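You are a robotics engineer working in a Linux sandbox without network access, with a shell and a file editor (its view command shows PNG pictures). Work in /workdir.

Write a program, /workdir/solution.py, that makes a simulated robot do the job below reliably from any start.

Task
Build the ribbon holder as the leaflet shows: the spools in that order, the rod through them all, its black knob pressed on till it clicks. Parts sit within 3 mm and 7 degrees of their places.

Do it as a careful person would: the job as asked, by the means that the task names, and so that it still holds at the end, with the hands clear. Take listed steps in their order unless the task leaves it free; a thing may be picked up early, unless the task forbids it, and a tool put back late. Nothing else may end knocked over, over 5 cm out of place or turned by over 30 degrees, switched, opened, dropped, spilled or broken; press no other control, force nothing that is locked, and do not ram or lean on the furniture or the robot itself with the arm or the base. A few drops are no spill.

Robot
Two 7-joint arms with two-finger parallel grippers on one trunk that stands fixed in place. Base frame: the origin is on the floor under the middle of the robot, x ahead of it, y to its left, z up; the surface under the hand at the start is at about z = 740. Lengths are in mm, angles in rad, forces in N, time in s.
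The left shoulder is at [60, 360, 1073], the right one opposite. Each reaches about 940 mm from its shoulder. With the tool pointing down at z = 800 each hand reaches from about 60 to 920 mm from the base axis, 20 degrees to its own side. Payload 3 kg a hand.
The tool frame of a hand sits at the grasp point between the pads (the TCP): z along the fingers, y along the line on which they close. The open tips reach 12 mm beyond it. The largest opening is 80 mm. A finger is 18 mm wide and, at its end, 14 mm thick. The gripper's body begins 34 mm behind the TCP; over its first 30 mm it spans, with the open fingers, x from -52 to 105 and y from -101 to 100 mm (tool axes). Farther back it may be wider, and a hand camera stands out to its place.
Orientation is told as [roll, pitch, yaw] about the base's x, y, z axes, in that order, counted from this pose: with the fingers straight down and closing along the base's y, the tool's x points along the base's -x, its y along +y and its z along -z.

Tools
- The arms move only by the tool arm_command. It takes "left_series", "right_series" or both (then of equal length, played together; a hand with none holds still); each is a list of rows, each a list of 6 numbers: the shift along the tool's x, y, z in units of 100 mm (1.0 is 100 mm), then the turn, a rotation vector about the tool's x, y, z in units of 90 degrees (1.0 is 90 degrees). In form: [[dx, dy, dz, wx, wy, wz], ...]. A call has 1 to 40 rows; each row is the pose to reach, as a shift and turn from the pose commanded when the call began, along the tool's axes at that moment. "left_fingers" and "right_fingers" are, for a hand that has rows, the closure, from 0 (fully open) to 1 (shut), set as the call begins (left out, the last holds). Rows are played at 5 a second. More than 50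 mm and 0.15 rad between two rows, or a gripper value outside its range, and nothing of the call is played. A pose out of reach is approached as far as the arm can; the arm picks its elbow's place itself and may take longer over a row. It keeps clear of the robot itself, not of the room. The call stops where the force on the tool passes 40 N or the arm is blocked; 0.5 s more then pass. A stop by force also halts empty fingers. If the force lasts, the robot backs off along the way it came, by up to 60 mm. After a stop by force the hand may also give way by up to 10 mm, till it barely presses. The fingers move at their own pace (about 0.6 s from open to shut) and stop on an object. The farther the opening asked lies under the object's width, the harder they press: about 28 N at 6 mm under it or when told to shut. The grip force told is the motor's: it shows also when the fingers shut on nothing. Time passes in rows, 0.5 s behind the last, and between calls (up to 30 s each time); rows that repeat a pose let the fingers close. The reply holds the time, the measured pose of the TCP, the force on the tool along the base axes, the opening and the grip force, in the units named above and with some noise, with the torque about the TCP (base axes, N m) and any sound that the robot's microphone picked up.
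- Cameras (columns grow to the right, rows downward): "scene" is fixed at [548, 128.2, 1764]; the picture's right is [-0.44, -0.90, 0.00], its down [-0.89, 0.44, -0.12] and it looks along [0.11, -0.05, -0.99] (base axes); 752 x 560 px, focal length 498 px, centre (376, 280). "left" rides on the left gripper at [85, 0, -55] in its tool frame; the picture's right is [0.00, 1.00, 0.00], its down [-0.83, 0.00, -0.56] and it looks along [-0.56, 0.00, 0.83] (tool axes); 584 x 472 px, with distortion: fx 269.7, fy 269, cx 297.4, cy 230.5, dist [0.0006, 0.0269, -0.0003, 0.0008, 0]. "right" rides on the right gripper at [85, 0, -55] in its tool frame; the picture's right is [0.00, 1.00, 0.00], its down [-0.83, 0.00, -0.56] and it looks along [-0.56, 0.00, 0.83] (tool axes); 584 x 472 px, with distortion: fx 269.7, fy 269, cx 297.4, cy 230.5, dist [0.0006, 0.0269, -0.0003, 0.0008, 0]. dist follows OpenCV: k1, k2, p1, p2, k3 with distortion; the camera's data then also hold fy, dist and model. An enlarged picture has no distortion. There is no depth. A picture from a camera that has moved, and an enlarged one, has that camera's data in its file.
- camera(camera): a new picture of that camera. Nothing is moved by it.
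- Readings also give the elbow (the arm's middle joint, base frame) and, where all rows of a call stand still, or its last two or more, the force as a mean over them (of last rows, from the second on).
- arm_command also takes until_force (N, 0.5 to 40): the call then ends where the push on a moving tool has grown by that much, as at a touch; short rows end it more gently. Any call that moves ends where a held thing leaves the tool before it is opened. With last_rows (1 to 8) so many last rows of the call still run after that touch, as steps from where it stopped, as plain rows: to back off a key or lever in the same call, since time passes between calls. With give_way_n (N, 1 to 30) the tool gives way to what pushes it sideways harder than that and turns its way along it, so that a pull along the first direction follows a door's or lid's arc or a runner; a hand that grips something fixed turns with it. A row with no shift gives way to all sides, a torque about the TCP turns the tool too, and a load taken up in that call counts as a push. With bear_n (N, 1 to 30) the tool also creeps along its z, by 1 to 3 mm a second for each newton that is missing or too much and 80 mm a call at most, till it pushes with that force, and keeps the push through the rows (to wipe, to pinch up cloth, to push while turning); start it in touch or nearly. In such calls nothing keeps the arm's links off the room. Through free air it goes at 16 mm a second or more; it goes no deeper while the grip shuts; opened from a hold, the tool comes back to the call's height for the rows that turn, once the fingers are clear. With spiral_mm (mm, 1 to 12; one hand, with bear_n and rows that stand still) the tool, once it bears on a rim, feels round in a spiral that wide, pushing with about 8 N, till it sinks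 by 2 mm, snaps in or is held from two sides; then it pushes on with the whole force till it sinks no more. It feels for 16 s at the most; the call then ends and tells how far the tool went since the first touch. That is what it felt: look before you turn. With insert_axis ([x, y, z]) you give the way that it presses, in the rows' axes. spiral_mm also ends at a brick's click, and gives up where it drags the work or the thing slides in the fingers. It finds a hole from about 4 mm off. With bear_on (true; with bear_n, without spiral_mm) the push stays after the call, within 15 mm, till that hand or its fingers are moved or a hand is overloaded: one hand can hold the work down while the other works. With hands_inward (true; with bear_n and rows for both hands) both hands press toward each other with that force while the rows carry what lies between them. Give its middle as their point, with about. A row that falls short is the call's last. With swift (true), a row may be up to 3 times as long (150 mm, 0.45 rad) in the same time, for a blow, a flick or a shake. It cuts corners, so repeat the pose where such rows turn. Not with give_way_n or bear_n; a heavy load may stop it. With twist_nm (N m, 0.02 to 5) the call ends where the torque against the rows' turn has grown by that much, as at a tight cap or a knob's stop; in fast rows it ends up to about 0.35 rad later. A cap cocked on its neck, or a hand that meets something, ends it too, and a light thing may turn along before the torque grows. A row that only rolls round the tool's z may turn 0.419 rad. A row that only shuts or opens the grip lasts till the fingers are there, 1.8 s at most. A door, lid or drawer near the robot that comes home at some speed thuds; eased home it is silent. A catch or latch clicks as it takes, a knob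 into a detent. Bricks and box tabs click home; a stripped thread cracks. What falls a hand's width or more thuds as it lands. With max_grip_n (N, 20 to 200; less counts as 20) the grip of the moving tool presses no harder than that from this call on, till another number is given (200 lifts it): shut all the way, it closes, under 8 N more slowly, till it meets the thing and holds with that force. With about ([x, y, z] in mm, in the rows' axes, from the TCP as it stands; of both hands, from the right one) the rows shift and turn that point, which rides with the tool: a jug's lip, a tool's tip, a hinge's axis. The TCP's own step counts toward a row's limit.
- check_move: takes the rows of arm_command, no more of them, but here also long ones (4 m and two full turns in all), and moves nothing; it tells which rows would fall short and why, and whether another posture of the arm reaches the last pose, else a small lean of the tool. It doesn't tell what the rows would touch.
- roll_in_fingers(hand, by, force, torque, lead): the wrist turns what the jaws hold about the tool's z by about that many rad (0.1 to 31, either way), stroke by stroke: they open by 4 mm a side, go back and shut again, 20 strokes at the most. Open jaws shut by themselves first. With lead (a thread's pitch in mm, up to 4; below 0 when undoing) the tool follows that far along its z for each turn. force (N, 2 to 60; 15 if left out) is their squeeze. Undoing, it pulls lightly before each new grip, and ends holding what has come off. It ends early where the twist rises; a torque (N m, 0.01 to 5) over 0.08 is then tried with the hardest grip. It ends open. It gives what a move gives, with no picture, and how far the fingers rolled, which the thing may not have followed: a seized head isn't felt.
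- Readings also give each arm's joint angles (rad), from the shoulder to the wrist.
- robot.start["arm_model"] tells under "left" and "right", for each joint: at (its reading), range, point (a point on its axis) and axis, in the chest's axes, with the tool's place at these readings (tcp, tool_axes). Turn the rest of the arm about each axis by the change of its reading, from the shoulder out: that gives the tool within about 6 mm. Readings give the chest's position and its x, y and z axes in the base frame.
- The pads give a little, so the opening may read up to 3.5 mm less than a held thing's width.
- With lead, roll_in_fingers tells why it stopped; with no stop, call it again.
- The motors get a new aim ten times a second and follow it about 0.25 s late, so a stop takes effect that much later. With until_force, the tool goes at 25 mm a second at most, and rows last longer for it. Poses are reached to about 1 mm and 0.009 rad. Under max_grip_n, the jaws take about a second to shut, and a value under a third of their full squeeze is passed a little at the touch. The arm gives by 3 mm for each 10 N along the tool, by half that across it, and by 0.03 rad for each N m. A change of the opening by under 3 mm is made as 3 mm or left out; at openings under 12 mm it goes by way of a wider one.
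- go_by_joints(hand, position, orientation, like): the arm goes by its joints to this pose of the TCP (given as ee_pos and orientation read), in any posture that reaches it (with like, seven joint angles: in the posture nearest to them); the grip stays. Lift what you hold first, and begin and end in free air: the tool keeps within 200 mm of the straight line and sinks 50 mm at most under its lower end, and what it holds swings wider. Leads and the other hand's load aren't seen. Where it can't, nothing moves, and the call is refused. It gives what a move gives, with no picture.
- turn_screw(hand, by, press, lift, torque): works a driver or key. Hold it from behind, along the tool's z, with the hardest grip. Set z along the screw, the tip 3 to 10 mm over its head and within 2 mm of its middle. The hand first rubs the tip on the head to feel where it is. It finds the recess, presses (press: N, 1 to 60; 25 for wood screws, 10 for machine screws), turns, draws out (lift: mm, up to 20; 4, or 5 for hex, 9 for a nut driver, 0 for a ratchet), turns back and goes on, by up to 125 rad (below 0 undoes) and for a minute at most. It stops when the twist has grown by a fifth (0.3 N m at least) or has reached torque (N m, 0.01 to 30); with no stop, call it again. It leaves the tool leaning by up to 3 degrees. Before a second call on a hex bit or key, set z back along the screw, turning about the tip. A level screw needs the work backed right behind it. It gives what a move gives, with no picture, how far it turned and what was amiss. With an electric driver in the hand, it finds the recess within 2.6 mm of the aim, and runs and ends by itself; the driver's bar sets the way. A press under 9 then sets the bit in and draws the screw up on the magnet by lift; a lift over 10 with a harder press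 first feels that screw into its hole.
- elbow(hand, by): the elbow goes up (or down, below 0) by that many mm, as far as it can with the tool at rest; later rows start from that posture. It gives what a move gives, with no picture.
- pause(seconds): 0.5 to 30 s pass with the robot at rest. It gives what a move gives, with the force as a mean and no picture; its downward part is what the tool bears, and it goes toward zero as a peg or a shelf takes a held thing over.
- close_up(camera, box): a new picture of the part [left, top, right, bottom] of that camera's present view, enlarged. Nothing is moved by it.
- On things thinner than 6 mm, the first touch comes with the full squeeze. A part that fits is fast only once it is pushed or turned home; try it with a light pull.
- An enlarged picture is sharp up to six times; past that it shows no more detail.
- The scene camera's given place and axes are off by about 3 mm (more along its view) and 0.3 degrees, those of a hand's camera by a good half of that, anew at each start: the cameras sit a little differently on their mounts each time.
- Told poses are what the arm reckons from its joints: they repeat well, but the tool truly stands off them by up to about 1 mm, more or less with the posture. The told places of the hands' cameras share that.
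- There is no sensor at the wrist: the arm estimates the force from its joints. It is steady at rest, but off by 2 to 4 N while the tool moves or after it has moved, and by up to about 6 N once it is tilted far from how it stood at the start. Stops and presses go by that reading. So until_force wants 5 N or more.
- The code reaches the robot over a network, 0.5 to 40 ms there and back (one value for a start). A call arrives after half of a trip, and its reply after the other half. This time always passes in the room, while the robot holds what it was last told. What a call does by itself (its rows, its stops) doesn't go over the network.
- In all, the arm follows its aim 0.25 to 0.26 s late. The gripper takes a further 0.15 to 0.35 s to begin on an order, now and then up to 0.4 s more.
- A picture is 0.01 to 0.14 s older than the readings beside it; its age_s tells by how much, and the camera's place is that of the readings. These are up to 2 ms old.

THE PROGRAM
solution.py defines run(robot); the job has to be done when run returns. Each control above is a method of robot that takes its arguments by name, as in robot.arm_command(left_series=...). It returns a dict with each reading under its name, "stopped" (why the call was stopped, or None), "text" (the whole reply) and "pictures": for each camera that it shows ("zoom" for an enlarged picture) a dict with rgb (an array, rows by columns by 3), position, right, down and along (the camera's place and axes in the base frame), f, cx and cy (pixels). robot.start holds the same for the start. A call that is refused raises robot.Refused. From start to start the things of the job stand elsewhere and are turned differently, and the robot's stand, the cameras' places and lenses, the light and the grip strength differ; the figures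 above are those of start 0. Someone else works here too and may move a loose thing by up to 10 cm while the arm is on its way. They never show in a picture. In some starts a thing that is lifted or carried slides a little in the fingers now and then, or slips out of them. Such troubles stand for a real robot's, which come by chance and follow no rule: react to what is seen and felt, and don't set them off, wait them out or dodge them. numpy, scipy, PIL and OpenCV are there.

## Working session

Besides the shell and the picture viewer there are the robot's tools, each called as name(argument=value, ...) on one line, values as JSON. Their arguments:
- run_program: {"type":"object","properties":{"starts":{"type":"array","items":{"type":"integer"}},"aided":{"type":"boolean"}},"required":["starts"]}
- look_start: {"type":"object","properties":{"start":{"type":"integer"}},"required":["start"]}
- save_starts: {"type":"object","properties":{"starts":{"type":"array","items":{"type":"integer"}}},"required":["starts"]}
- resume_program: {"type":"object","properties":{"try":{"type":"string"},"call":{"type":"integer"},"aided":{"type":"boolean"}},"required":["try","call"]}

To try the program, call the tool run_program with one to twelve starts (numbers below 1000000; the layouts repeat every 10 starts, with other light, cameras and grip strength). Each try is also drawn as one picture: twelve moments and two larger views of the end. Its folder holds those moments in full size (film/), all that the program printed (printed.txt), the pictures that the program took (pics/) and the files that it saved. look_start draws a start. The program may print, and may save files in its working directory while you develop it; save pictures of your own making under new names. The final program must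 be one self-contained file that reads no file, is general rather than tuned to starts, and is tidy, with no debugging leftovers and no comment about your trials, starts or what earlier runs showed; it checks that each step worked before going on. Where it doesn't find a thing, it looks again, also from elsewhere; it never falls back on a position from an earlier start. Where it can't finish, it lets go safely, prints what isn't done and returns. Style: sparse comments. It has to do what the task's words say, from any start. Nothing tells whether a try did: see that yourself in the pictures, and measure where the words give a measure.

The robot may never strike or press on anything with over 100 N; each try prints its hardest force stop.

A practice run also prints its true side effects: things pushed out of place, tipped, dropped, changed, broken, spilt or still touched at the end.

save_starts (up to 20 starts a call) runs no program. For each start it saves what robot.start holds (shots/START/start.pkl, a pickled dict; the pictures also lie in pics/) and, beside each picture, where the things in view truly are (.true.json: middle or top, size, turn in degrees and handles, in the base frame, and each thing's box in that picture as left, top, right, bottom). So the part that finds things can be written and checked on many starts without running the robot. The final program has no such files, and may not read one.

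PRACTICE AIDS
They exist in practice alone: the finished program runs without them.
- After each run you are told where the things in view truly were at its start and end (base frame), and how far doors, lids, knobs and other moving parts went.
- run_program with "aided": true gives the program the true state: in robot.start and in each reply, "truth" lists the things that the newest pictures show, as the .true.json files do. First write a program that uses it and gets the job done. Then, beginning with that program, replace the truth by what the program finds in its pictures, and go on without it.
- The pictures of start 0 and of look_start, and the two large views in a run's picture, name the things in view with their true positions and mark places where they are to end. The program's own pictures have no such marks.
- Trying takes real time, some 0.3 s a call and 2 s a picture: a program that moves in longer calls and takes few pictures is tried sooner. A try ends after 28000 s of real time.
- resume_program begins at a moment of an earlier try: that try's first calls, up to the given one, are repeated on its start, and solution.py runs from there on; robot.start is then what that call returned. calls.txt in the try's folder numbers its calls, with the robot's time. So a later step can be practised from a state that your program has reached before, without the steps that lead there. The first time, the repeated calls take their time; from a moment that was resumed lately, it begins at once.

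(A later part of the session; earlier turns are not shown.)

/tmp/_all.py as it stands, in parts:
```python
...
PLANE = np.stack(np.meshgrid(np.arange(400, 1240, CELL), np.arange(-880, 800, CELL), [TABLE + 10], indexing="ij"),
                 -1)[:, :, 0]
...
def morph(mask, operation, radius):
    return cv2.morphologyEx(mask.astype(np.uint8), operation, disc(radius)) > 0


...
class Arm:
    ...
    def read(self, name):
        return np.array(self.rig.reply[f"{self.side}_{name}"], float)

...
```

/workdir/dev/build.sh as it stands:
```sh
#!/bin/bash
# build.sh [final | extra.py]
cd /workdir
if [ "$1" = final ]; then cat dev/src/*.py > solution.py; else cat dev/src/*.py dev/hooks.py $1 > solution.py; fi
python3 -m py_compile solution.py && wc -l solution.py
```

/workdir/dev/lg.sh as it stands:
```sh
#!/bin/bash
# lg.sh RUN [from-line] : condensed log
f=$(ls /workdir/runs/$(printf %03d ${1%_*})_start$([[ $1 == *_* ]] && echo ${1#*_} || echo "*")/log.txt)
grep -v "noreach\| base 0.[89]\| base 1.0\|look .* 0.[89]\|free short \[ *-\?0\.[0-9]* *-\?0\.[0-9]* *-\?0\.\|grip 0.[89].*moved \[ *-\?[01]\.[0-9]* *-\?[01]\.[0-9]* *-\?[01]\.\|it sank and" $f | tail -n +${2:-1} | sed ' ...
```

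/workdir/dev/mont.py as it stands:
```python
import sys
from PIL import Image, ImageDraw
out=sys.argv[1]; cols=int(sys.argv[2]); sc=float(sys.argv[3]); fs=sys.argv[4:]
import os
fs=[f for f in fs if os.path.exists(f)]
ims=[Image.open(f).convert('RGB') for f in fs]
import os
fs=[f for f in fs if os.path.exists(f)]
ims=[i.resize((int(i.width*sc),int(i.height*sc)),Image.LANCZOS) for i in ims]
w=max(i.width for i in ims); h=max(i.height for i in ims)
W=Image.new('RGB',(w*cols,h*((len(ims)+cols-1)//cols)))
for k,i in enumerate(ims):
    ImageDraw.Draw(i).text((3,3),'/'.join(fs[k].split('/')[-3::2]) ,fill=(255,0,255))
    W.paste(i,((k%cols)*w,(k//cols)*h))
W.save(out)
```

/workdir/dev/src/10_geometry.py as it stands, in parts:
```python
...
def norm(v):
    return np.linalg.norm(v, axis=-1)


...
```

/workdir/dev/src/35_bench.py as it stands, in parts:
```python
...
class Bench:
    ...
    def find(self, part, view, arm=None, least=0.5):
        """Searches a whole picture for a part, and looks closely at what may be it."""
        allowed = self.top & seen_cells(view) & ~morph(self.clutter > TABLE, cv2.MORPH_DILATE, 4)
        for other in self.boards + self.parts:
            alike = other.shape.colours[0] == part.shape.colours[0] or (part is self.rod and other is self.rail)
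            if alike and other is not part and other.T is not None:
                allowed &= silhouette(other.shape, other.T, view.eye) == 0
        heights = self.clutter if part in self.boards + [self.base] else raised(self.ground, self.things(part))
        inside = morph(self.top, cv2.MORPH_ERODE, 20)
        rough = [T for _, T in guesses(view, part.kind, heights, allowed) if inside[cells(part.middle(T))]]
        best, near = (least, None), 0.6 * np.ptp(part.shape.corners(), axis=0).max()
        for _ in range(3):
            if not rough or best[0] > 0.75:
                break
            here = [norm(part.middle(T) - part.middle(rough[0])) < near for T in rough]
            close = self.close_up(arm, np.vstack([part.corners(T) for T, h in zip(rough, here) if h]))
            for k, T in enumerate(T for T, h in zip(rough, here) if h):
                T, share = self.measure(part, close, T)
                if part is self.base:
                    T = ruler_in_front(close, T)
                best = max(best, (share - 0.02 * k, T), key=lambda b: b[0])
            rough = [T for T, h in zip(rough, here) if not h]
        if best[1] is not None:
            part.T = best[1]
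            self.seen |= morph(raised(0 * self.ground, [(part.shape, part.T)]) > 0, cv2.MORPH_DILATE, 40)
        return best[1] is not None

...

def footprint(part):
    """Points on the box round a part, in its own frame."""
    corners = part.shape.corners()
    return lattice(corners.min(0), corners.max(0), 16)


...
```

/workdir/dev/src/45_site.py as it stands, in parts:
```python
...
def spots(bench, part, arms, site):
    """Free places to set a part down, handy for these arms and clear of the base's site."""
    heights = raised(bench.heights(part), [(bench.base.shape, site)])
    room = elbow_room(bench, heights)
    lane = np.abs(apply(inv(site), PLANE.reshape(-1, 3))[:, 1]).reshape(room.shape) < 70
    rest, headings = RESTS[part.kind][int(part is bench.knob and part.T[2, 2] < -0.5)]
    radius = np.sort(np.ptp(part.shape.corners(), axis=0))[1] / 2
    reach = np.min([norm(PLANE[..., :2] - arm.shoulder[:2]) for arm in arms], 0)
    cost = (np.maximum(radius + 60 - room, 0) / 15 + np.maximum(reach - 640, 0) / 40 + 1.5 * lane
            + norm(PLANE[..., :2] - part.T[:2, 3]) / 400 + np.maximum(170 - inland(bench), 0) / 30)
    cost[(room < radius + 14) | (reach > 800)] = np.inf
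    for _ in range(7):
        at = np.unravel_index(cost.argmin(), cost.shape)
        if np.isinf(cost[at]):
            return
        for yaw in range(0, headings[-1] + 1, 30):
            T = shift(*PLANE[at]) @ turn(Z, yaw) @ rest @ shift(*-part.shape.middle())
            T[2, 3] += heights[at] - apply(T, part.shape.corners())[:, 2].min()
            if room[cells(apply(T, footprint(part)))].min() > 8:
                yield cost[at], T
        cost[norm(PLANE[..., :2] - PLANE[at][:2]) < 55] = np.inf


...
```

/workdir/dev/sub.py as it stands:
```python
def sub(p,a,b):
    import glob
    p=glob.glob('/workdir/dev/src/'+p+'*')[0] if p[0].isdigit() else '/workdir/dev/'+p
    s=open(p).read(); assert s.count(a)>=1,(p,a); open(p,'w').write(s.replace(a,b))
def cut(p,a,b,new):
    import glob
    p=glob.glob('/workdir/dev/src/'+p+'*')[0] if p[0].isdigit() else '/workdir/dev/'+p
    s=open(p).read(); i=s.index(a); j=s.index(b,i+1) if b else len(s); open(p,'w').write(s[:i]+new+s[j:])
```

View /tmp/a.png

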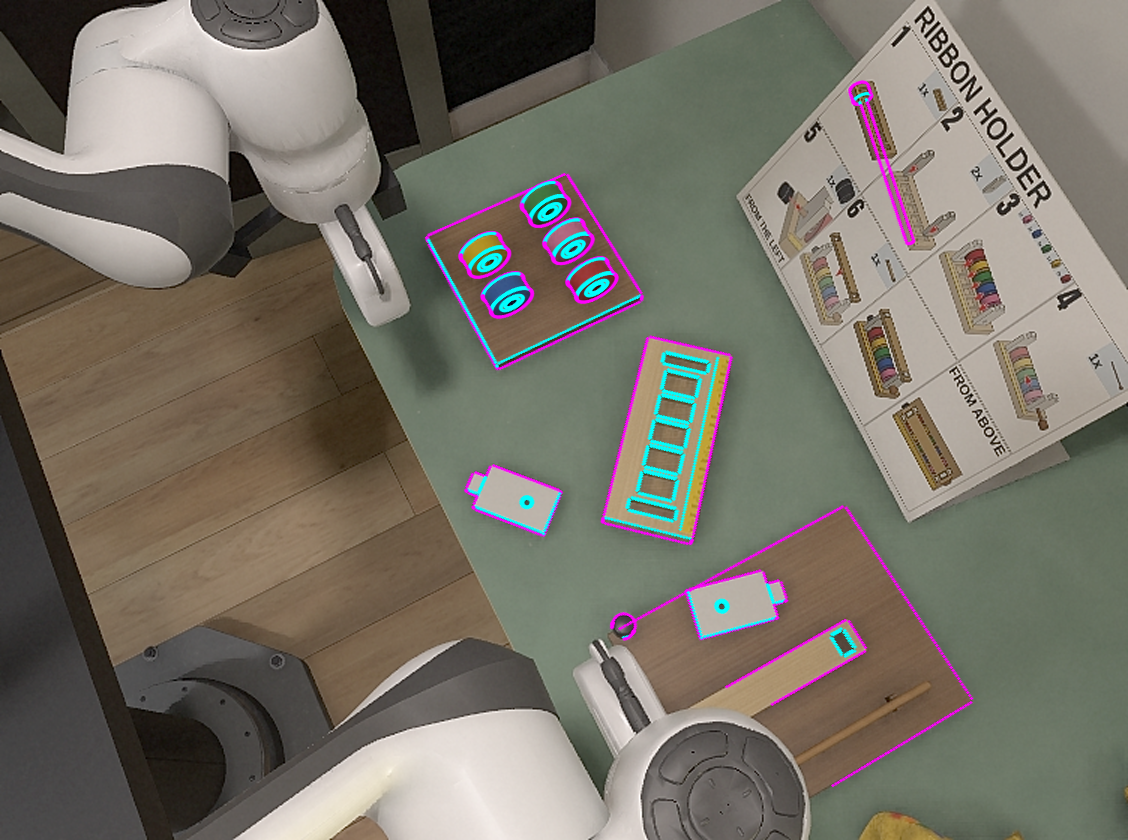

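```bash
cd /workdir; python3 - <<'E'
exec(open('dev/sub.py').read())
sub('35','''        inside = morph(self.top, cv2.MORPH_ERODE, 20)
''','''        inside = morph(self.top, cv2.MORPH_ERODE, 20) & (reach_of(self.rig.arms) < 1050)
''')
sub('35','def footprint(part):','''def reach_of(arms):
    """For each cell: how far it is from the nearest of these arms' shoulders."""
    return np.min([norm(PLANE[..., :2] - arm.shoulder[:2]) for arm in arms], 0)


def footprint(part):''')
sub('45','    reach = np.min([norm(PLANE[..., :2] - arm.shoulder[:2]) for arm in arms], 0)\n','    reach = reach_of(arms)\n')
E
dev/build.sh
```

```text
2023 solution.py
```

run_program(starts=[110,111,112,113,114,115,116,117,118,119])

```text
start 110: the program ran to its end; ended at 428 s after 311 calls; force stops 0; side effects: none; picture: runs/032_start110/film.png
truly, at the start (base frame, mm): ribbon holder base middle [733.0, 63.0, 751.0], turned 51.0 degrees; satin ribbon spool middle [795.0, 248.0, 771.0], turned 38.0 degrees; satin ribbon spool middle [705.0, 331.0, 771.0], turned 38.0 degrees; satin ribbon spool middle [795.0, 358.0, 771.0], turned 38.0 degrees; satin ribbon spool middle [705.0, 275.0, 771.0], turned 38.0 degrees; satin ribbon spool middle [795.0, 303.0, 771.0], turned 38.0 degrees; end panel middle [600.0, 256.0, 746.0], turned 88.0 degrees; end panel middle [727.0, -127.0, 754.0], turned 3.0 degrees; spool rod middle [751.0, -270.0, 764.0], turned -90.0 degrees; top rail middle [723.0, -200.0, 754.0], turned 0.0 degrees; rod knob middle [897.0, 101.0, 750.0], turned -15.0 degrees; reel board middle [750.0, 303.0, 747.0], turned -90.0 degrees; holder parts board middle [750.0, -195.0, 752.0], turned -90.0 degrees
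truly, at the end (base frame, mm): ribbon holder base middle [690.0, 73.0, 751.0], turned -70.0 degrees; satin ribbon spool middle [670.0, 128.0, 778.0], turned 20.0 degrees; satin ribbon spool middle [680.0, 101.0, 778.0], turned 20.0 degrees; satin ribbon spool middle [690.0, 73.0, 778.0], turned 20.0 degrees; satin ribbon spool middle [700.0, 46.0, 778.0], turned -160.0 degrees; satin ribbon spool middle [710.0, 19.0, 778.0], turned -160.0 degrees; end panel middle [661.0, 152.0, 796.0], turned -70.0 degrees; end panel middle [719.0, -5.0, 796.0], turned 110.0 degrees; spool rod middle [691.0, 71.0, 778.0], turned 20.0 degrees; top rail middle [691.0, 73.0, 834.0], turned -70.0 degrees; rod knob middle [655.0, 168.0, 778.0], turned -160.0 degrees
The ribbon holder is built.

start 111: the program ran to its end; ended at 608 s after 400 calls; force stops 2, the hardest at 40 N; side effects: none; picture: runs/032_start111/film.png
truly, at the start (base frame, mm): ribbon holder base middle [796.0, -159.0, 751.0], turned -102.0 degrees; satin ribbon spool middle [795.0, 48.0, 771.0], turned 38.0 degrees; satin ribbon spool middle [705.0, 131.0, 771.0], turned 38.0 degrees; satin ribbon spool middle [795.0, 158.0, 771.0], turned 38.0 degrees; satin ribbon spool middle [705.0, 75.0, 771.0], turned 38.0 degrees; satin ribbon spool middle [795.0, 103.0, 771.0], turned 38.0 degrees; end panel middle [935.0, -267.0, 746.0], turned -121.0 degrees; end panel middle [637.0, -177.0, 746.0], turned 7.0 degrees; spool rod middle [730.0, -497.0, 764.0], turned -91.0 degrees; top rail middle [704.0, -383.0, 754.0], turned -151.0 degrees; rod knob middle [633.0, -278.0, 750.0], turned -91.0 degrees; holder parts board middle [730.0, -421.0, 752.0], turned -91.0 degrees; yellow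 t-shirt middle [772.0, -673.0, 762.0], its own corners (two of the hem, then the upper outer ends) [[721.0, -680.0, 745.0], [740.0, -671.0, 742.0], [810.0, -730.0, 741.0], [688.0, -595.0, 741.0]], the middle of its top edge [820.0, -629.0, 742.0], 22% lying open
truly, at the end (base frame, mm): ribbon holder base middle [630.0, -104.0, 751.0], turned -91.0 degrees; satin ribbon spool middle [630.0, -46.0, 778.0], turned -1.0 degrees; satin ribbon spool middle [630.0, -75.0, 778.0], turned -1.0 degrees; satin ribbon spool middle [630.0, -104.0, 778.0], turned -1.0 degrees; satin ribbon spool middle [629.0, -133.0, 778.0], turned -1.0 degrees; satin ribbon spool middle [629.0, -162.0, 778.0], turned -1.0 degrees; end panel middle [630.0, -20.0, 796.0], turned -91.0 degrees; end panel middle [629.0, -188.0, 796.0], turned 89.0 degrees; spool rod middle [630.0, -107.0, 778.0], turned -1.0 degrees; top rail middle [630.0, -103.0, 834.0], turned -90.0 degrees; rod knob middle [631.0, -3.0, 778.0], turned 179.0 degrees; holder parts board middle [730.0, -421.0, 752.0], turned -91.0 degrees
The ribbon holder is built.

start 112: the program ran to its end; ended at 493 s after 344 calls; force stops 0; side effects: none; picture: runs/032_start112/film.png
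truly, at the start (base frame, mm): ribbon holder base middle [756.0, -77.0, 751.0], turned -113.0 degrees; satin ribbon spool middle [795.0, 98.0, 771.0], turned 38.0 degrees; satin ribbon spool middle [705.0, 181.0, 771.0], turned 38.0 degrees; satin ribbon spool middle [795.0, 208.0, 771.0], turned 38.0 degrees; satin ribbon spool middle [705.0, 125.0, 771.0], turned 38.0 degrees; satin ribbon spool middle [795.0, 153.0, 771.0], turned 38.0 degrees; end panel middle [866.0, -282.0, 754.0], turned 13.0 degrees; end panel middle [612.0, -178.0, 746.0], turned -94.0 degrees; spool rod middle [757.0, -457.0, 764.0], turned -87.0 degrees; top rail middle [726.0, -388.0, 754.0], turned 3.0 degrees; rod knob middle [636.0, -331.0, 758.0], turned -115.0 degrees; reel board middle [750.0, 153.0, 747.0], turned -90.0 degrees; holder parts board middle [753.0, -382.0, 752.0], turned -87.0 degrees
truly, at the end (base frame, mm): ribbon holder base middle [687.0, -64.0, 751.0], turned -70.0 degrees; satin ribbon spool middle [668.0, -9.0, 778.0], turned 20.0 degrees; satin ribbon spool middle [677.0, -36.0, 778.0], turned 20.0 degrees; satin ribbon spool middle [687.0, -63.0, 778.0], turned 20.0 degrees; satin ribbon spool middle [697.0, -91.0, 778.0], turned 20.0 degrees; satin ribbon spool middle [707.0, -118.0, 778.0], turned 20.0 degrees; end panel middle [659.0, 16.0, 796.0], turned -68.0 degrees; end panel middle [716.0, -142.0, 796.0], turned 106.0 degrees; spool rod middle [688.0, -66.0, 778.0], turned 20.0 degrees; top rail middle [687.0, -63.0, 834.0], turned 110.0 degrees; rod knob middle [653.0, 31.0, 778.0], turned 20.0 degrees; holder parts board middle [753.0, -381.0, 752.0], turned -87.0 degrees
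The ribbon holder is built.

start 113: the program ran to its end; ended at 247 s after 173 calls; force stops 0; side effects: none; picture: runs/032_start113/film.png
truly, at the start (base frame, mm): ribbon holder base middle [824.0, 80.0, 751.0], turned 47.0 degrees; satin ribbon spool middle [795.0, 248.0, 771.0], turned 38.0 degrees; satin ribbon spool middle [705.0, 331.0, 771.0], turned 38.0 degrees; satin ribbon spool middle [795.0, 358.0, 771.0], turned 38.0 degrees; satin ribbon spool middle [705.0, 275.0, 771.0], turned 38.0 degrees; satin ribbon spool middle [795.0, 303.0, 771.0], turned 38.0 degrees; end panel middle [628.0, 137.0, 746.0], turned 2.0 degrees; end panel middle [632.0, -3.0, 746.0], turned -91.0 degrees; spool rod middle [784.0, -278.0, 764.0], turned -80.0 degrees; top rail middle [745.0, -214.0, 754.0], turned 10.0 degrees; rod knob middle [645.0, -290.0, 758.0], turned 105.0 degrees; holder parts board middle [770.0, -204.0, 752.0], turned -80.0 degrees; reel board middle [750.0, 303.0, 747.0], turned -90.0 degrees; yellow t-shirt middle [772.0, -473.0, 762.0], its own corners (two of the hem, then the upper outer ends) [[721.0, -480.0, 745.0], [740.0, -471.0, 742.0], [810.0, -530.0, 741.0], [688.0, -395.0, 741.0]], the middle of its top edge [820.0, -429.0, 742.0], 22% lying open
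truly, at the end (base frame, mm): ribbon holder base middle [712.0, 20.0, 751.0], turned -110.0 degrees; satin ribbon spool middle [795.0, 248.0, 771.0], turned 38.0 degrees; satin ribbon spool middle [705.0, 331.0, 771.0], turned 38.0 degrees; satin ribbon spool middle [795.0, 358.0, 771.0], turned 38.0 degrees; satin ribbon spool middle [705.0, 275.0, 771.0], turned 38.0 degrees; satin ribbon spool middle [795.0, 303.0, 771.0], turned 38.0 degrees; end panel middle [628.0, 137.0, 746.0], turned 2.0 degrees; end panel middle [617.0, 135.0, 758.0], turned -33.0 degrees; spool rod middle [784.0, -278.0, 764.0], turned -80.0 degrees; top rail middle [745.0, -214.0, 754.0], turned 10.0 degrees; rod knob middle [645.0, -290.0, 758.0], turned 105.0 degrees
Not in place: first panel, second panel, red spool, yellow spool, green spool, blue spool, pink spool, rod, knob, top rail

start 114: the program ran to its end; ended at 1016 s after 645 calls; force stops 0; side effects: none; picture: runs/032_start114/film.png
truly, at the start (base frame, mm): ribbon holder base middle [769.0, -60.0, 751.0], turned -94.0 degrees; satin ribbon spool middle [790.0, 151.0, 771.0], turned 37.0 degrees; satin ribbon spool middle [702.0, 236.0, 771.0], turned 36.0 degrees; satin ribbon spool middle [793.0, 260.0, 771.0], turned 36.0 degrees; satin ribbon spool middle [700.0, 180.0, 771.0], turned 37.0 degrees; satin ribbon spool middle [791.0, 206.0, 771.0], turned 36.0 degrees; end panel middle [649.0, -174.0, 751.0], turned 75.0 degrees; end panel middle [849.0, -222.0, 754.0], turned 160.0 degrees; spool rod middle [732.0, -380.0, 764.0], turned -87.0 degrees; top rail middle [700.0, -311.0, 754.0], turned 3.0 degrees; rod knob middle [897.0, -98.0, 750.0], turned 33.0 degrees; reel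 board middle [746.0, 207.0, 747.0], turned -91.0 degrees; holder parts board middle [727.0, -305.0, 752.0], turned -87.0 degrees
truly, at the end (base frame, mm): ribbon holder base middle [596.0, 98.0, 751.0], turned -88.0 degrees; satin ribbon spool middle [594.0, 156.0, 778.0], turned 2.0 degrees; satin ribbon spool middle [595.0, 128.0, 778.0], turned 2.0 degrees; satin ribbon spool middle [596.0, 98.0, 778.0], turned 2.0 degrees; satin ribbon spool middle [597.0, 69.0, 778.0], turned -178.0 degrees; satin ribbon spool middle [598.0, 40.0, 778.0], turned -178.0 degrees; end panel middle [598.0, 14.0, 796.0], turned -88.0 degrees; end panel middle [594.0, 182.0, 796.0], turned 93.0 degrees; spool rod middle [596.0, 95.0, 778.0], turned 2.0 degrees; top rail middle [596.0, 98.0, 834.0], turned 92.0 degrees; rod knob middle [593.0, 199.0, 778.0], turned 2.0 degrees; holder parts board middle [727.0, -303.0, 752.0], turned -87.0 degrees
The ribbon holder is built.

start 115: the program ran to its end; ended at 750 s after 499 calls; force stops 4, the hardest at 57 N; side effects: none; picture: runs/032_start115/film.png
truly, at the start (base frame, mm): ribbon holder base middle [783.0, -45.0, 751.0], turned 48.0 degrees; satin ribbon spool middle [795.0, 148.0, 771.0], turned 38.0 degrees; satin ribbon spool middle [705.0, 231.0, 771.0], turned 38.0 degrees; satin ribbon spool middle [795.0, 258.0, 771.0], turned 38.0 degrees; satin ribbon spool middle [705.0, 175.0, 771.0], turned 38.0 degrees; satin ribbon spool middle [795.0, 203.0, 771.0], turned 38.0 degrees; end panel middle [608.0, -25.0, 746.0], turned 131.0 degrees; end panel middle [757.0, -229.0, 754.0], turned -14.0 degrees; spool rod middle [769.0, -379.0, 764.0], turned -90.0 degrees; top rail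 middle [741.0, -309.0, 754.0], turned 0.0 degrees; rod knob middle [645.0, -196.0, 758.0], turned 44.0 degrees; reel board middle [750.0, 203.0, 747.0], turned -90.0 degrees; holder parts board middle [768.0, -304.0, 752.0], turned -90.0 degrees
truly, at the end (base frame, mm): ribbon holder base middle [646.0, -5.0, 751.0], turned -95.0 degrees; satin ribbon spool middle [651.0, 54.0, 778.0], turned -5.0 degrees; satin ribbon spool middle [648.0, 25.0, 778.0], turned -5.0 degrees; satin ribbon spool middle [646.0, -4.0, 778.0], turned -5.0 degrees; satin ribbon spool middle [643.0, -33.0, 778.0], turned -5.0 degrees; satin ribbon spool middle [641.0, -62.0, 778.0], turned -5.0 degrees; end panel middle [653.0, 79.0, 796.0], turned 85.0 degrees; end panel middle [639.0, -88.0, 796.0], turned -95.0 degrees; spool rod middle [646.0, -8.0, 778.0], turned -5.0 degrees; top rail middle [646.0, -4.0, 834.0], turned 85.0 degrees; rod knob middle [655.0, 95.0, 778.0], turned 175.0 degrees
The ribbon holder is built.

start 116: the program ran to its end; ended at 618 s after 402 calls; force stops 0; side effects: none; picture: runs/032_start116/film.png
truly, at the start (base frame, mm): ribbon holder base middle [817.0, -93.0, 751.0], turned -19.0 degrees; satin ribbon spool middle [795.0, 98.0, 771.0], turned 38.0 degrees; satin ribbon spool middle [705.0, 181.0, 771.0], turned 38.0 degrees; satin ribbon spool middle [795.0, 208.0, 771.0], turned 38.0 degrees; satin ribbon spool middle [705.0, 125.0, 771.0], turned 38.0 degrees; satin ribbon spool middle [795.0, 153.0, 771.0], turned 38.0 degrees; end panel middle [586.0, -13.0, 746.0], turned -89.0 degrees; end panel middle [597.0, -155.0, 746.0], turned -103.0 degrees; spool rod middle [773.0, -451.0, 764.0], turned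 -94.0 degrees; top rail middle [751.0, -379.0, 754.0], turned -4.0 degrees; rod knob middle [662.0, -203.0, 750.0], turned -44.0 degrees; reel board middle [750.0, 153.0, 747.0], turned -90.0 degrees; holder parts board middle [778.0, -376.0, 752.0], turned -94.0 degrees
truly, at the end (base frame, mm): ribbon holder base middle [696.0, -59.0, 751.0], turned -71.0 degrees; satin ribbon spool middle [677.0, -5.0, 778.0], turned 19.0 degrees; satin ribbon spool middle [686.0, -32.0, 778.0], turned -161.0 degrees; satin ribbon spool middle [696.0, -59.0, 778.0], turned -161.0 degrees; satin ribbon spool middle [705.0, -86.0, 778.0], turned -161.0 degrees; satin ribbon spool middle [715.0, -113.0, 778.0], turned -161.0 degrees; end panel middle [668.0, 20.0, 796.0], turned 115.0 degrees; end panel middle [724.0, -138.0, 796.0], turned -75.0 degrees; spool rod middle [697.0, -62.0, 778.0], turned 19.0 degrees; top rail middle [695.0, -59.0, 834.0], turned 109.0 degrees; rod knob middle [662.0, 36.0, 778.0], turned 19.0 degrees
The ribbon holder is built.

start 117: the program ran to its end; ended at 1014 s after 681 calls; force stops 0; side effects: none; picture: runs/032_start117/film.png
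truly, at the start (base frame, mm): ribbon holder base middle [745.0, -49.0, 751.0], turned -138.0 degrees; satin ribbon spool middle [795.0, 148.0, 771.0], turned 38.0 degrees; satin ribbon spool middle [705.0, 231.0, 771.0], turned 38.0 degrees; satin ribbon spool middle [795.0, 258.0, 771.0], turned 38.0 degrees; satin ribbon spool middle [705.0, 175.0, 771.0], turned 38.0 degrees; satin ribbon spool middle [795.0, 203.0, 771.0], turned 38.0 degrees; end panel middle [674.0, -223.0, 754.0], turned -5.0 degrees; end panel middle [888.0, -298.0, 752.0], turned -73.0 degrees; spool rod middle [726.0, -373.0, 764.0], turned -95.0 degrees; top rail middle [683.0, -286.0, 754.0], turned -2.0 degrees; rod knob middle [812.0, -309.0, 758.0], turned 63.0 degrees; holder parts board middle [732.0, -298.0, 752.0], turned -95.0 degrees; yellow t-shirt middle [772.0, -573.0, 762.0], its own corners (two of the hem, then the upper outer ends) [[721.0, -580.0, 745.0], [740.0, -571.0, 742.0], [810.0, -630.0, 741.0], [688.0, -495.0, 741.0]], the middle of its top edge [820.0, -529.0, 742.0], 22% lying open
truly, at the end (base frame, mm): ribbon holder base middle [628.0, -20.0, 751.0], turned -87.0 degrees; satin ribbon spool middle [625.0, 38.0, 778.0], turned 3.0 degrees; satin ribbon spool middle [626.0, 9.0, 778.0], turned -177.0 degrees; satin ribbon spool middle [628.0, -19.0, 778.0], turned -177.0 degrees; satin ribbon spool middle [629.0, -49.0, 778.0], turned 3.0 degrees; satin ribbon spool middle [630.0, -77.0, 778.0], turned 3.0 degrees; end panel middle [632.0, -104.0, 796.0], turned 93.0 degrees; end panel middle [624.0, 64.0, 796.0], turned -87.0 degrees; spool rod middle [628.0, -22.0, 778.0], turned 3.0 degrees; top rail middle [628.0, -20.0, 834.0], turned 93.0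 degrees; rod knob middle [623.0, 81.0, 778.0], turned -177.0 degrees; holder parts board middle [732.0, -299.0, 752.0], turned -95.0 degrees
CRASH
The ribbon holder is built.

start 118: the program ran to its end; ended at 763 s after 744 calls; force stops 0; side effects: none; picture: runs/032_start118/film.png
truly, at the start (base frame, mm): ribbon holder base middle [809.0, -99.0, 751.0], turned -7.0 degrees; satin ribbon spool middle [795.0, 98.0, 771.0], turned 38.0 degrees; satin ribbon spool middle [705.0, 181.0, 771.0], turned 38.0 degrees; satin ribbon spool middle [795.0, 208.0, 771.0], turned 38.0 degrees; satin ribbon spool middle [705.0, 125.0, 771.0], turned 38.0 degrees; satin ribbon spool middle [795.0, 153.0, 771.0], turned 38.0 degrees; end panel middle [682.0, -265.0, 754.0], turned 57.0 degrees; end panel middle [628.0, -84.0, 746.0], turned -101.0 degrees; spool rod middle [751.0, -420.0, 764.0], turned -90.0 degrees; top rail middle [723.0, -350.0, 754.0], turned 0.0 degrees; rod knob middle [698.0, -497.0, 750.0], turned -16.0 degrees; reel board middle [750.0, 153.0, 747.0], turned -90.0 degrees; holder parts board middle [750.0, -345.0, 752.0], turned -90.0 degrees
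truly, at the end (base frame, mm): ribbon holder base middle [631.0, -53.0, 751.0], turned -90.0 degrees; satin ribbon spool middle [632.0, 4.0, 778.0], turned 0.0 degrees; satin ribbon spool middle [632.0, -24.0, 778.0], turned 0.0 degrees; satin ribbon spool middle [631.0, -53.0, 778.0], turned 0.0 degrees; satin ribbon spool middle [631.0, -82.0, 778.0], turned 180.0 degrees; satin ribbon spool middle [631.0, -112.0, 778.0], turned 180.0 degrees; end panel middle [632.0, 31.0, 796.0], turned -90.0 degrees; end panel middle [631.0, -137.0, 796.0], turned 89.0 degrees; spool rod middle [632.0, -56.0, 778.0], turned 0.0 degrees; top rail middle [632.0, -53.0, 834.0], turned 90.0 degrees; rod knob middle [632.0, 48.0, 778.0], turned 0.0 degrees; holder parts board middle [750.0, -344.0, 752.0], turned -90.0 degrees
The ribbon holder is built.

start 119: the program ran to its end; ended at 1941 s after 993 calls; force stops 0; side effects: none; picture: runs/032_start119/film.png
truly, at the start (base frame, mm): ribbon holder base middle [743.0, -144.0, 751.0], turned 136.0 degrees; satin ribbon spool middle [795.0, 48.0, 771.0], turned 38.0 degrees; satin ribbon spool middle [705.0, 131.0, 771.0], turned 38.0 degrees; satin ribbon spool middle [795.0, 158.0, 771.0], turned 38.0 degrees; satin ribbon spool middle [705.0, 75.0, 771.0], turned 38.0 degrees; satin ribbon spool middle [795.0, 103.0, 771.0], turned 38.0 degrees; end panel middle [917.0, -213.0, 746.0], turned 88.0 degrees; end panel middle [764.0, -325.0, 754.0], turned -175.0 degrees; spool rod middle [751.0, -470.0, 764.0], turned -90.0 degrees; top rail middle [707.0, -408.0, 754.0], turned -1.0 degrees; rod knob middle [668.0, -325.0, 758.0], turned 76.0 degrees; holder parts board middle [750.0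, -395.0, 752.0], turned -90.0 degrees; reel board middle [750.0, 103.0, 747.0], turned -90.0 degrees; yellow t-shirt middle [772.0, -673.0, 762.0], its own corners (two of the hem, then the upper outer ends) [[721.0, -680.0, 745.0], [740.0, -671.0, 742.0], [810.0, -730.0, 741.0], [688.0, -595.0, 741.0]], the middle of its top edge [820.0, -629.0, 742.0], 22% lying open
truly, at the end (base frame, mm): ribbon holder base middle [632.0, -119.0, 751.0], turned -90.0 degrees; satin ribbon spool middle [795.0, 48.0, 771.0], turned 38.0 degrees; satin ribbon spool middle [705.0, 131.0, 771.0], turned 38.0 degrees; satin ribbon spool middle [795.0, 158.0, 771.0], turned 38.0 degrees; satin ribbon spool middle [705.0, 75.0, 771.0], turned 38.0 degrees; satin ribbon spool middle [795.0, 103.0, 771.0], turned 38.0 degrees; end panel middle [917.0, -213.0, 746.0], turned 88.0 degrees; end panel middle [632.0, -203.0, 796.0], turned -90.0 degrees; spool rod middle [751.0, -471.0, 764.0], turned -90.0 degrees; top rail middle [707.0, -409.0, 754.0], turned -1.0 degrees; rod knob middle [668.0, -326.0, 758.0], turned 76.0 degrees; holder parts board middle [750.0, -396.0, 752.0], turned -90.0 degrees
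CRASH
CRASH
CRASH
CRASH
CRASH
CRASH
CRASH
CRASH
CRASH
CRASH
CRASH
CRASH
CRASH
CRASH
Not in place: second panel, red spool, yellow spool, green spool, blue spool, pink spool, rod, knob, top rail
```

```bash
cd /workdir; for n in 110 111 112 114 115 116 117 118; do echo "=== $n"; grep "TROUBLE\|STOP\|CRASH\|SWING\|END\|thud" runs/032_start$n/log.txt | sed 's/  */ /g' | cut -c1-130; done; grep -A12 -m1 CRASH runs/032_start119/log.txt;  grep -A12 -m1 CRASH runs/032_start117/log.txt
```

```text
=== 110
311 END wall 804
=== 111
137 SWING
304 TROUBLE in pick there is no way to take the knob
335 STOP stopped in row 7 (right hand): the force on the tool passed its limit at 40 N (the reading
336 STOP stopped in row 3 (right hand): the force on the tool passed its limit at 40 N (the reading
400 END wall 1172
=== 112
261 TROUBLE in pick there is no way to take the knob
344 END wall 922
=== 114
 72 STOP stopped in row 5 (right hand): it sank and bears again, or is held from two sides; the com
248 STOP stopped in row 2 (right hand): the arm was blocked (forearm on something outside); the com
248 TROUBLE in restage the right arm stopped on its way: stopped in row 2 (right hand): the arm was blocked (forearm on something 
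265 TROUBLE in see_base the base is not where it was
298 TROUBLE in press_knob the knob did not click
350 TROUBLE in press_knob the knob did not click
404 TROUBLE in press_knob the knob did not click
459 TROUBLE in press_knob the knob did not click
513 TROUBLE in press_knob the knob did not click
566 TROUBLE in press_knob the knob did not click
645 END wall 2099
=== 115
 96 STOP stopped in row 5 (left hand): it sank and bears again, or is held from two sides; the comm
287 STOP stopped in row 21 (left hand): the force on the tool passed its limit at 50 N (the reading
287 TROUBLE in press_knob the left arm stopped on its way: stopped in row 21 (left hand): the force on the tool passed its limit a
329 STOP stopped in row 2 (left hand): the force on the tool passed its limit at 57 N (the readings
329 TROUBLE in press_knob the left arm stopped on its way: stopped in row 2 (left hand): the force on the tool passed its limit at
374 STOP stopped in row 2 (left hand): the force on the tool passed its limit at 53 N (the readings
374 TROUBLE in press_knob the left arm stopped on its way: stopped in row 2 (left hand): the force on the tool passed its limit at
421 STOP stopped in row 1 (left hand): the force on the tool passed its limit at 40 N (the readings
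421 TROUBLE in press_knob the left arm stopped on its way: stopped in row 1 (left hand): the force on the tool passed its limit at
493 STOP stopped in row 5 (right hand): it sank and bears again, or is held from two sides; the com
499 END wall 1414
=== 116
270 TROUBLE in press_knob the knob did not click
326 TROUBLE in press_knob the knob did not click
402 END wall 1200
=== 117
 31 STOP stopped in row 1 (right hand): the held thing left the tool; the commanded pose is now the
 31 TROUBLE in lay_base the right arm stopped on its way: stopped in row 1 (right hand): the held thing left the tool; the command
 32 TROUBLE the base slipped out of the fingers
 65 STOP stopped in row 5 (right hand): the held thing left the tool; the commanded pose is now the
 65 TROUBLE in restage the right arm stopped on its way: stopped in row 5 (right hand): the held thing left the tool; the commande
 66 TROUBLE the first panel slipped out of the fingers
159 TROUBLE in restage go_by_joints was refused: it found no way there; nothing moved
177 CRASH Traceback (most recent call last):
411 TROUBLE in pick there is no way to take the knob
424 TROUBLE in pick there is no way to take the knob
452 TROUBLE in pick there is no way to take the knob
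487 TROUBLE in pick there is no way to take the knob
511 TROUBLE in pick there is no way to take the knob
615 STOP stopped in row 5 (left hand): it sank and bears again, or is held from two sides; the comm
632 STOP stopped in row 10 (right hand): the held thing left the tool; the commanded pose is now th
632 SOUND heard: thud
632 TROUBLE in lower the right arm stopped on its way: stopped in row 10 (right hand): the held thing left the tool; the commanded
633 TROUBLE the top rail slipped out of the fingers
680 END wall 1898
=== 118
 54 TROUBLE in lay_base the base did not come to lie at its place
417 TROUBLE in pick there is no way to take the knob
429 TROUBLE in pick there is no way to take the knob
546 TROUBLE in pick there is no way to take the knob
636 TROUBLE in restage go_by_joints was refused: it found no way there; nothing moved
673 SWING
743 END wall 1659
119  CRASH Traceback (most recent call last):
  File "solution.py", line 1985, in attempt
    try: action(*arguments)
         ~~~~~~^^^^^^^^^^^^
  File "solution.py", line 1859, in audit
    if bench.find(part, whole, least=0.7) and gap(T, part.T)[0] > 20:
       ~~~~~~~~~~^^^^^^^^^^^^^^^^^^^^^^^^
  File "solution.py", line 1961, in g
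    if after: after(self, r, *a, **k)
              ~~~~~^^^^^^^^^^^^^^^^^^
TypeError: <lambda>() got an unexpected keyword argument 'least'

119  == lower second panel   wall 403
177  CRASH Traceback (most recent call last):
  File "solution.py", line 1985, in attempt
    try: action(*arguments)
         ~~~~~~^^^^^^^^^^^^
  File "solution.py", line 1859, in audit
    if bench.find(part, whole, least=0.7) and gap(T, part.T)[0] > 20:
       ~~~~~~~~~~^^^^^^^^^^^^^^^^^^^^^^^^
  File "solution.py", line 1961, in g
    if after: after(self, r, *a, **k)
              ~~~~~^^^^^^^^^^^^^^^^^^
TypeError: <lambda>() got an unexpected keyword argument 'least'

177  == lower second panel   wall 518
```

```bash
cd /workdir; dev/lg.sh 32_113 16 | head -60
```

```text
 21 restage first panel 
 25 look panel 0.77 [632.1 -3.8 745.6] moved [-0.2 -0.5 -0.4] [-1.9 3.6 -0.1]
 29 picked first panel left c1.1 [632.4 -17.4 756.6] y-91.7 t2.1 -> [616. 440. 756.5] y89.8 t4.1 w47.2
 31 STOP stopped in row 13 (left hand): the held thing left the tool; the commanded pose is now the
 31 TROUBLE in restage the left arm stopped on its way: stopped in row 13 (left hand): the held thing left the tool; the comm
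 31 == clear_hands wall 123
 32 TROUBLE the first panel slipped out of the fingers
 37 search first panel
 38 find first panel False False
 42 find first panel False False
 48 find first panel False False
 51 find first panel False False
 57 find first panel False False
 62 find first panel False False
 67 find first panel False False
 73 find first panel False False
 76 find first panel False False
 82 find first panel False False
 87 find first panel False False
 92 find first panel False False
 92 TROUBLE in search the first panel is nowhere to be seen
 92 search second panel
 96 find second panel [616.1 127.3 786.2] [ 0.8 -0.6 0.1]
 96 == lay_base wall 252
104 picked base left c1.9 [824.3 80.5 765.4] y-43.5 t-12.0 -> [710.7 19.8 765.7] y160.0 t-12.0 w34.6
109 feel left hit short [1. 0.1 3.5] F [-0.1 0.9 0.5]
112 == lower first panel wall 300
112 restage first panel 
112 drag first panel
112 TROUBLE in drag the first panel can be neither taken nor drawn nearer
112 == clear_hands wall 301
118 search first panel
119 find first panel False False
122 find first panel False False
127 find first panel False False
130 find first panel False False
136 find first panel False False
141 find first panel False False
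147 find first panel [616. 130.8 753.9] [ 0.8 -0.5 0. ]
147 == lower first panel wall 373
147 restage first panel 
147 drag first panel
147 TROUBLE in drag the first panel can be neither taken nor drawn nearer
147 == clear_hands wall 374
151 == lower first panel wall 386
151 restage first panel 
151 drag first panel
151 TROUBLE in drag the first panel can be neither taken nor drawn nearer
151 == clear_hands wall 387
153 == lower first panel wall 395
153 restage first panel 
153 drag first panel
153 TROUBLE in drag the first panel can be neither taken nor drawn nearer
153 == clear_hands wall 397
155 == lower first panel wall 404
155 restage first panel 
155 drag first panel
155 TROUBLE in drag the first panel can be neither taken nor drawn nearer
155 == clear_hands wall 405
157 == lower first panel wall 414
```

```bash
cd /workdir; f(){ awk -v a=$2 -v b=$3 '$1>=a && $1<=b' runs/032_start$1/log.txt | grep -v noreach | sed 's/  */ /g' | cut -c1-135; }; echo 114; f 114 228 352; echo 116; f 116 240 272;  f 116 355 385
```

```text
114
231 feel right free short [ 0.1 -0.7 -0.1] F [-0.3 -4. 0.3]
231 == press_knob wall 554
231 restage knob 
231 drag knob
235 look knob 0.95 [897. -98.4 749.8] moved [-2.3 0.6 -1.2] [-81.2 60.7 -81.3]
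235 restage knob 
240 look knob 0.85 [897. -98.9 749.7] moved [ 0. -0.5 -0.1] [-0. -0. -0.4]
242 feel right free short [-0.2 -0.4 -0.8] F [-0.8 1.7 -1. ]
244 picked knob right c4.6 [893.6 -99.7 756. ] y-165.4 t36.1 -> [792.5 48. 756.3] y-179.9 t36.1 w20.9
247 grip 0.79 [794.4 48.5 780.4] moved [-1.3 -0.2 -0.1] [ 0. 11. -0.1]
248 STOP stopped in row 2 (right hand): the arm was blocked (forearm on something outside); the com
248 TROUBLE in restage the right arm stopped on its way: stopped in row 2 (right hand): the arm was blocked (forearm on something outsi
248 == clear_hands wall 627
250 put_away right
253 grip 0.82 [795.1 -62. 780.2] moved [ 0.9 -0.2 0.2] [ 0. 0. -0.]
255 feel right hit short [-0.3 0.5 5.1] F [-0.2 1. -0.1]
259 look knob 0.89 [797.1 -62.4 749.9] moved [ 3.4 -0.9 -1.2] [-0.1 0.1 15. ]
265 TROUBLE in see_base the base is not where it was
265 search base
267 find base [603.1 51.2 751.1] [-0.1 -1. 0. ]
267 == press_knob wall 666
272 look knob 0.91 [796.8 -62.9 749.8] moved [-0.3 -0.5 -0.1] [ 0. -0. 0.]
274 feel left free short [ 0.1 0.4 -0.3] F [2.5 0.5 2. ]
276 picked knob left c3.1 [795.5 -62.1 758.1] y-29.9 t-27.9 -> [616.5 159.3 779.6] y82.9 t62.1 w20.9
281 feel right hit short [-0.1 -7.7 -0.8] F [ 0.3 -1.1 -0.5]
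282 grip 0.91 [618.1 172.2 807.1] moved [ 0.2 -0. -0. ] [-2.5 0.3 -0. ]
282 base 0.59 [601.6 54.1 750.3] moved [-1.5 2.9 -0.7] [-0. 0. -0.2]
285 feel left hit short [ 2.7 4.9 25.2] F [1. 5.3 3.7]
287 grip 0.83 [615.9 170.8 776.9] moved [-0.3 -1.4 0.7] [ 0.1 -0. -0. ]
287 base 0.58 [601. 55.6 750.1] moved [-0.6 1.4 -0.9] [ 0. -0. 0.9]
291 feel left hit short [ 1.7 13.7 0.2] F [-1.4 5.8 2.6]
292 worm [ 0.7 -5.2 2.2] [-0.3 0. -0.8] F [1.8 9.3 1.9]
293 squeeze 22 [615.8 166.4 794.7] [590.6 -79.5 784.4] [ 1.9 19.9 5.7] [ -4.3 -23.7 1.1]
294 squeeze 30 [616.5 164.8 796. ] [591.5 -77.8 784.2] [ 2.4 25.7 10.7] [ -4.5 -32.5 1.1]
295 squeeze 2 [614.9 166.2 795.3] [588.3 -78.3 785. ] [0.5 3.1 7. ] [0.8 0.4 0.5]
298 TROUBLE in press_knob the knob did not click
298 == clear_hands wall 829
300 put_away left
303 grip 0.78 [783.3 82.9 783.7] moved [2.8 1.7 6.9] [ 3.5 -6.1 0. ]
305 feel left hit short [ 0.6 -0.4 1.4] F [ 0.9 1.4 -1.6]
309 look knob 0.59 [783.7 82. 751.2] moved [-2.9 -1.6 3.7] [-110.8 -59.8 125.7]
310 find knob [777.3 78.6 749.7] [-0. 0. 1.]
311 look knob 0.96 [777.4 78.7 749.7] moved [ 0.1 0.1 -0. ] [ 0. 0. -0.]
319 base 0.70 [601. 54.4 751.2] moved [ 0. -1.1 0.2] [-0. -0. 0.5]
319 == press_knob wall 880
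324 look knob 0.96 [778.6 79. 750. ] moved [1.2 0.3 0.3] [-0. -0. -0.]
326 feel left free short [-0.3 0.1 -0.6] F [ 2.3 0.6 -0.9]
328 picked knob left c2.3 [777.5 77.9 756. ] y44.8 t-28.1 -> [611.8 160.4 779.7] y84.2 t61.9 w20.9
333 feel right hit short [-0.3 -6. 0. ] F [-0.9 0.7 -0.9]
334 grip 0.91 [613.9 176.9 808.1] moved [ 0. -0.5 0.3] [-2.2 0.2 -0. ]
334 base 0.59 [600.5 57.8 750. ] moved [-0.5 3.4 -1. ] [ 0. -0. -0.1]
337 feel left hit short [ 2.3 5.3 25.5] F [1.2 6.2 3.5]
339 grip 0.89 [612. 174.3 776.8] moved [-0.1 -1.3 0.7] [ 2.3 -0.2 0. ]
339 base 0.58 [599.7 59.1 750.2] moved [-0.8 1.2 -0.8] [-0. 0. 0.6]
343 feel left hit short [ 0.9 12.3 0.5] F [-0.5 4.7 2.4]
344 worm [-1.1 -4.1 1.3] [-0.1 -0.7 0. ] F [-0.7 10.5 1.9]
345 squeeze 22 [610.3 170.5 792.7] [591.1 -76.8 785.4] [-0.3 21.3 2.4] [ -4.3 -22.8 2.5]
346 squeeze 30 [611. 169.7 793.8] [592.1 -76.3 785.5] [-0.9 28.6 5.7] [ -4.8 -30.7 2.4]
347 squeeze 2 [609.2 171.1 793.9] [589.6 -78.8 785.6] [-1. 3.7 3.3] [-0.6 -0.2 2.3]
350 TROUBLE in press_knob the knob did not click
350 == clear_hands wall 1032
352 put_away left
116
245 look knob 0.89 [ 663.2 -202.6 749.6] moved [-0. 0.1 -0.4] [ 0. -0. 0.4]
247 feel left free short [-0.1 -0.5 -0.7] F [-1.6 0.7 -2. ]
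249 picked knob left c3.9 [ 660.2 -202.6 757.5] y0.1 t-31.7 -> [663.9 28.3 780.8] y109.3 t58.4 w20.9
254 feel right hit short [ 0.7 -5. 0.2] F [-1. -2.4 -2. ]
255 grip 0.75 [657.7 43.7 807.4] moved [-0.3 0.4 -0.2] [1.4 0.5 0. ]
255 base 0.63 [698.3 -73.2 750.5] moved [-1.2 0.9 -0.5] [-0. -0. 0.1]
258 feel left hit short [ 0.6 4.1 21.5] F [-2.2 2.6 0.3]
260 grip 0.81 [658.5 39. 776.8] moved [ 0. -0.1 0.1] [5.7 2. 0. ]
260 base 0.64 [696.4 -67.6 750. ] moved [-1.9 5.7 -1. ] [-0. -0. 0.6]
264 feel left hit short [-1.4 7.2 0.2] F [-1.7 1.6 0. ]
265 squeeze 22 [662. 34.8 789.1] [ 741. -200.7 788.6] [-12.3 20.6 3.3] [ 8.4 -18.8 0.8]
266 squeeze 30 [663.8 34.3 789.6] [ 740.7 -201.4 789.4] [-14.7 27.6 4.2] [ 11.6 -27. 1.3]
267 squeeze 2 [658.8 37.1 787.8] [ 742. -199.5 786.6] [-1.4 1.1 -0.5] [-0.6 -0.1 0. ]
270 TROUBLE in press_knob the knob did not click
270 == clear_hands wall 774
272 put_away left
355 picked knob left c4.5 [611.3 117. 756.7] y145.9 t37.8 -> [660. 39.2 783.5] y109.6 t37.8 w21.2
361 feel right free short [-0.2 -1.1 -0.3] F [ 3.2 -2.8 1.5]
362 grip 0.85 [656.4 52.1 807.2] moved [ 0. 0.1 -0. ] [1.9 0.7 0.1]
362 base 0.94 [694.1 -60.5 748.9] moved [-2.7 2.4 -2.1] [-0. -0.1 0.1]
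364 feel left hit short [ 0.2 -0.5 12.3] F [-0.1 -0.7 0.8]
366 grip 0.80 [653. 53.4 775.7] moved [ 0.1 -0.1 0. ] [-0.3 -0.1 0. ]
366 base 0.96 [693.6 -59.5 749. ] moved [-0.5 1. -2. ] [-0.1 -0. -0.1]
370 feel left hit short [-0.8 4.7 0.4] F [-2.4 0.8 -1.5]
371 SOUND heard: snap
371 squeeze 22 [661.4 40.6 781.8] [ 735.5 -176. 785.4] [-11.6 19. -0.7] [ 6.9 -21. -0.7]
372 squeeze 2 [658.8 41.1 782.4] [ 735.9 -174.7 784.9] [-0.4 1.2 -1.8] [ 1.2 -3.9 0.9]
375 == lower top rail wall 1143
381 look rail 0.94 [ 751.7 -379.5 754.6] moved [0.5 0.8 0.2] [ 0.1 -0.1 0.2]
383 feel right free short [-0.6 -0.1 -0.2] F [-1.7 0.9 2.8]
385 picked top rail right c0.9 [ 752.2 -379.6 763.4] y-4.4 t19.7 -> [693.4 -58.9 840.7] y109.8 t20.1 w33.1
```

```bash
cd /workdir; f(){ awk -v a=$2 -v b=$3 '$1>=a && $1<=b' runs/032_start$1/log.txt | grep -v noreach | sed 's/  */ /g' | cut -c1-135; }; f 116 200 240; grep -h " base [01]" runs/032_start*/log.txt | awk '{print substr($3,1,3)}' | sort | uniq -c | tr '\n' ' '; ls runs/032_start116/f2[2-6]*
```

```text
200 picked pink spool right c2.0 [ 619.9 -153.9 769.3] y29.6 t17.9 -> [ 716.5 -124. 782.7] y109.5 t17.8 w49.0
203 grip 0.98 [ 717.8 -125.9 839.8] moved [ 0.1 -0.3 0.1] [1.3 0.4 0.2]
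203 base 0.77 [698.1 -71.2 751.3] moved [ 0.2 -0.3 0.3] [-0. -0. -0.1]
205 feel right free short [0.2 0.4 0.1] F [-1.4 0.5 1.6]
210 feel right free short [-0. 0.5 4.3] F [-5.2 -0.3 9.8]
213 base 0.91 [698.4 -71.3 751.1] moved [ 0.3 -0.1 0.1] [-0. -0. 0.1]
213 check pink True 0.86 [ 717.6 -125.3 777.8] moved [-0.1 0.7 -0.3] [ 0.4 0.1 -0.1]
213 == thread_rod wall 568
217 look rod 0.91 [ 677.6 -445. 764.1] moved [ 0.8 -0.7 0.1] [-0. -0.2 -0. ]
219 feel right free short [-0.3 0.3 0. ] F [ 0.7 -0.1 1.5]
221 picked rod right c3.2 [ 674. -446.7 771.6] y-4.2 t-21.8 -> [ 732.2 -167.5 785.8] y109.6 t-21.8 w20.9
224 grip 0.92 [ 803. -366.8 802.6] moved [ 0.3 -0.1 -0.1] [-0.7 -0.3 0.1]
224 base 0.83 [699. -73.6 751.4] moved [ 0.6 -2.3 0.4] [ 0. 0. -0.1]
226 grip 0.97 [ 800.2 -362.9 778.5] moved [-1. 2.2 -0.5] [ 0.9 0.3 -0.2]
226 base 0.91 [698.7 -73. 750.8] moved [-0.3 0.6 -0.2] [-0. 0. -0.1]
230 grip 0.97 [ 795.8 -352.8 777.8] moved [-0.5 1.5 -0.1] [0. 0. 0.]
230 base 0.87 [699.6 -74.2 750.9] moved [ 0.9 -1.2 -0.1] [-0.1 -0. -0. ]
234 feel right free short [1. 0.6 0.3] F [ 0.1 -0.9 0. ]
238 feel right hit short [ 1.4 -2.9 0.2] F [ 0.8 -2.5 -0.8]
238 == press_knob wall 641
     11 0.5       8 0.6       5 0.7      70 0.8     183 0.9      35 bas runs/032_start116/f224.jpg
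runs/032_start116/f226.jpg
runs/032_start116/f230.jpg
runs/032_start116/f245.jpg
runs/032_start116/f255.jpg
runs/032_start116/f260.jpg
```

```bash
cd /workdir; python3 dev/mont.py /tmp/a.png 3 1 runs/032_start116/f{230,255,260,362}.jpg runs/032_start114/f{282,319}.jpg
```

```text
(no output)
```

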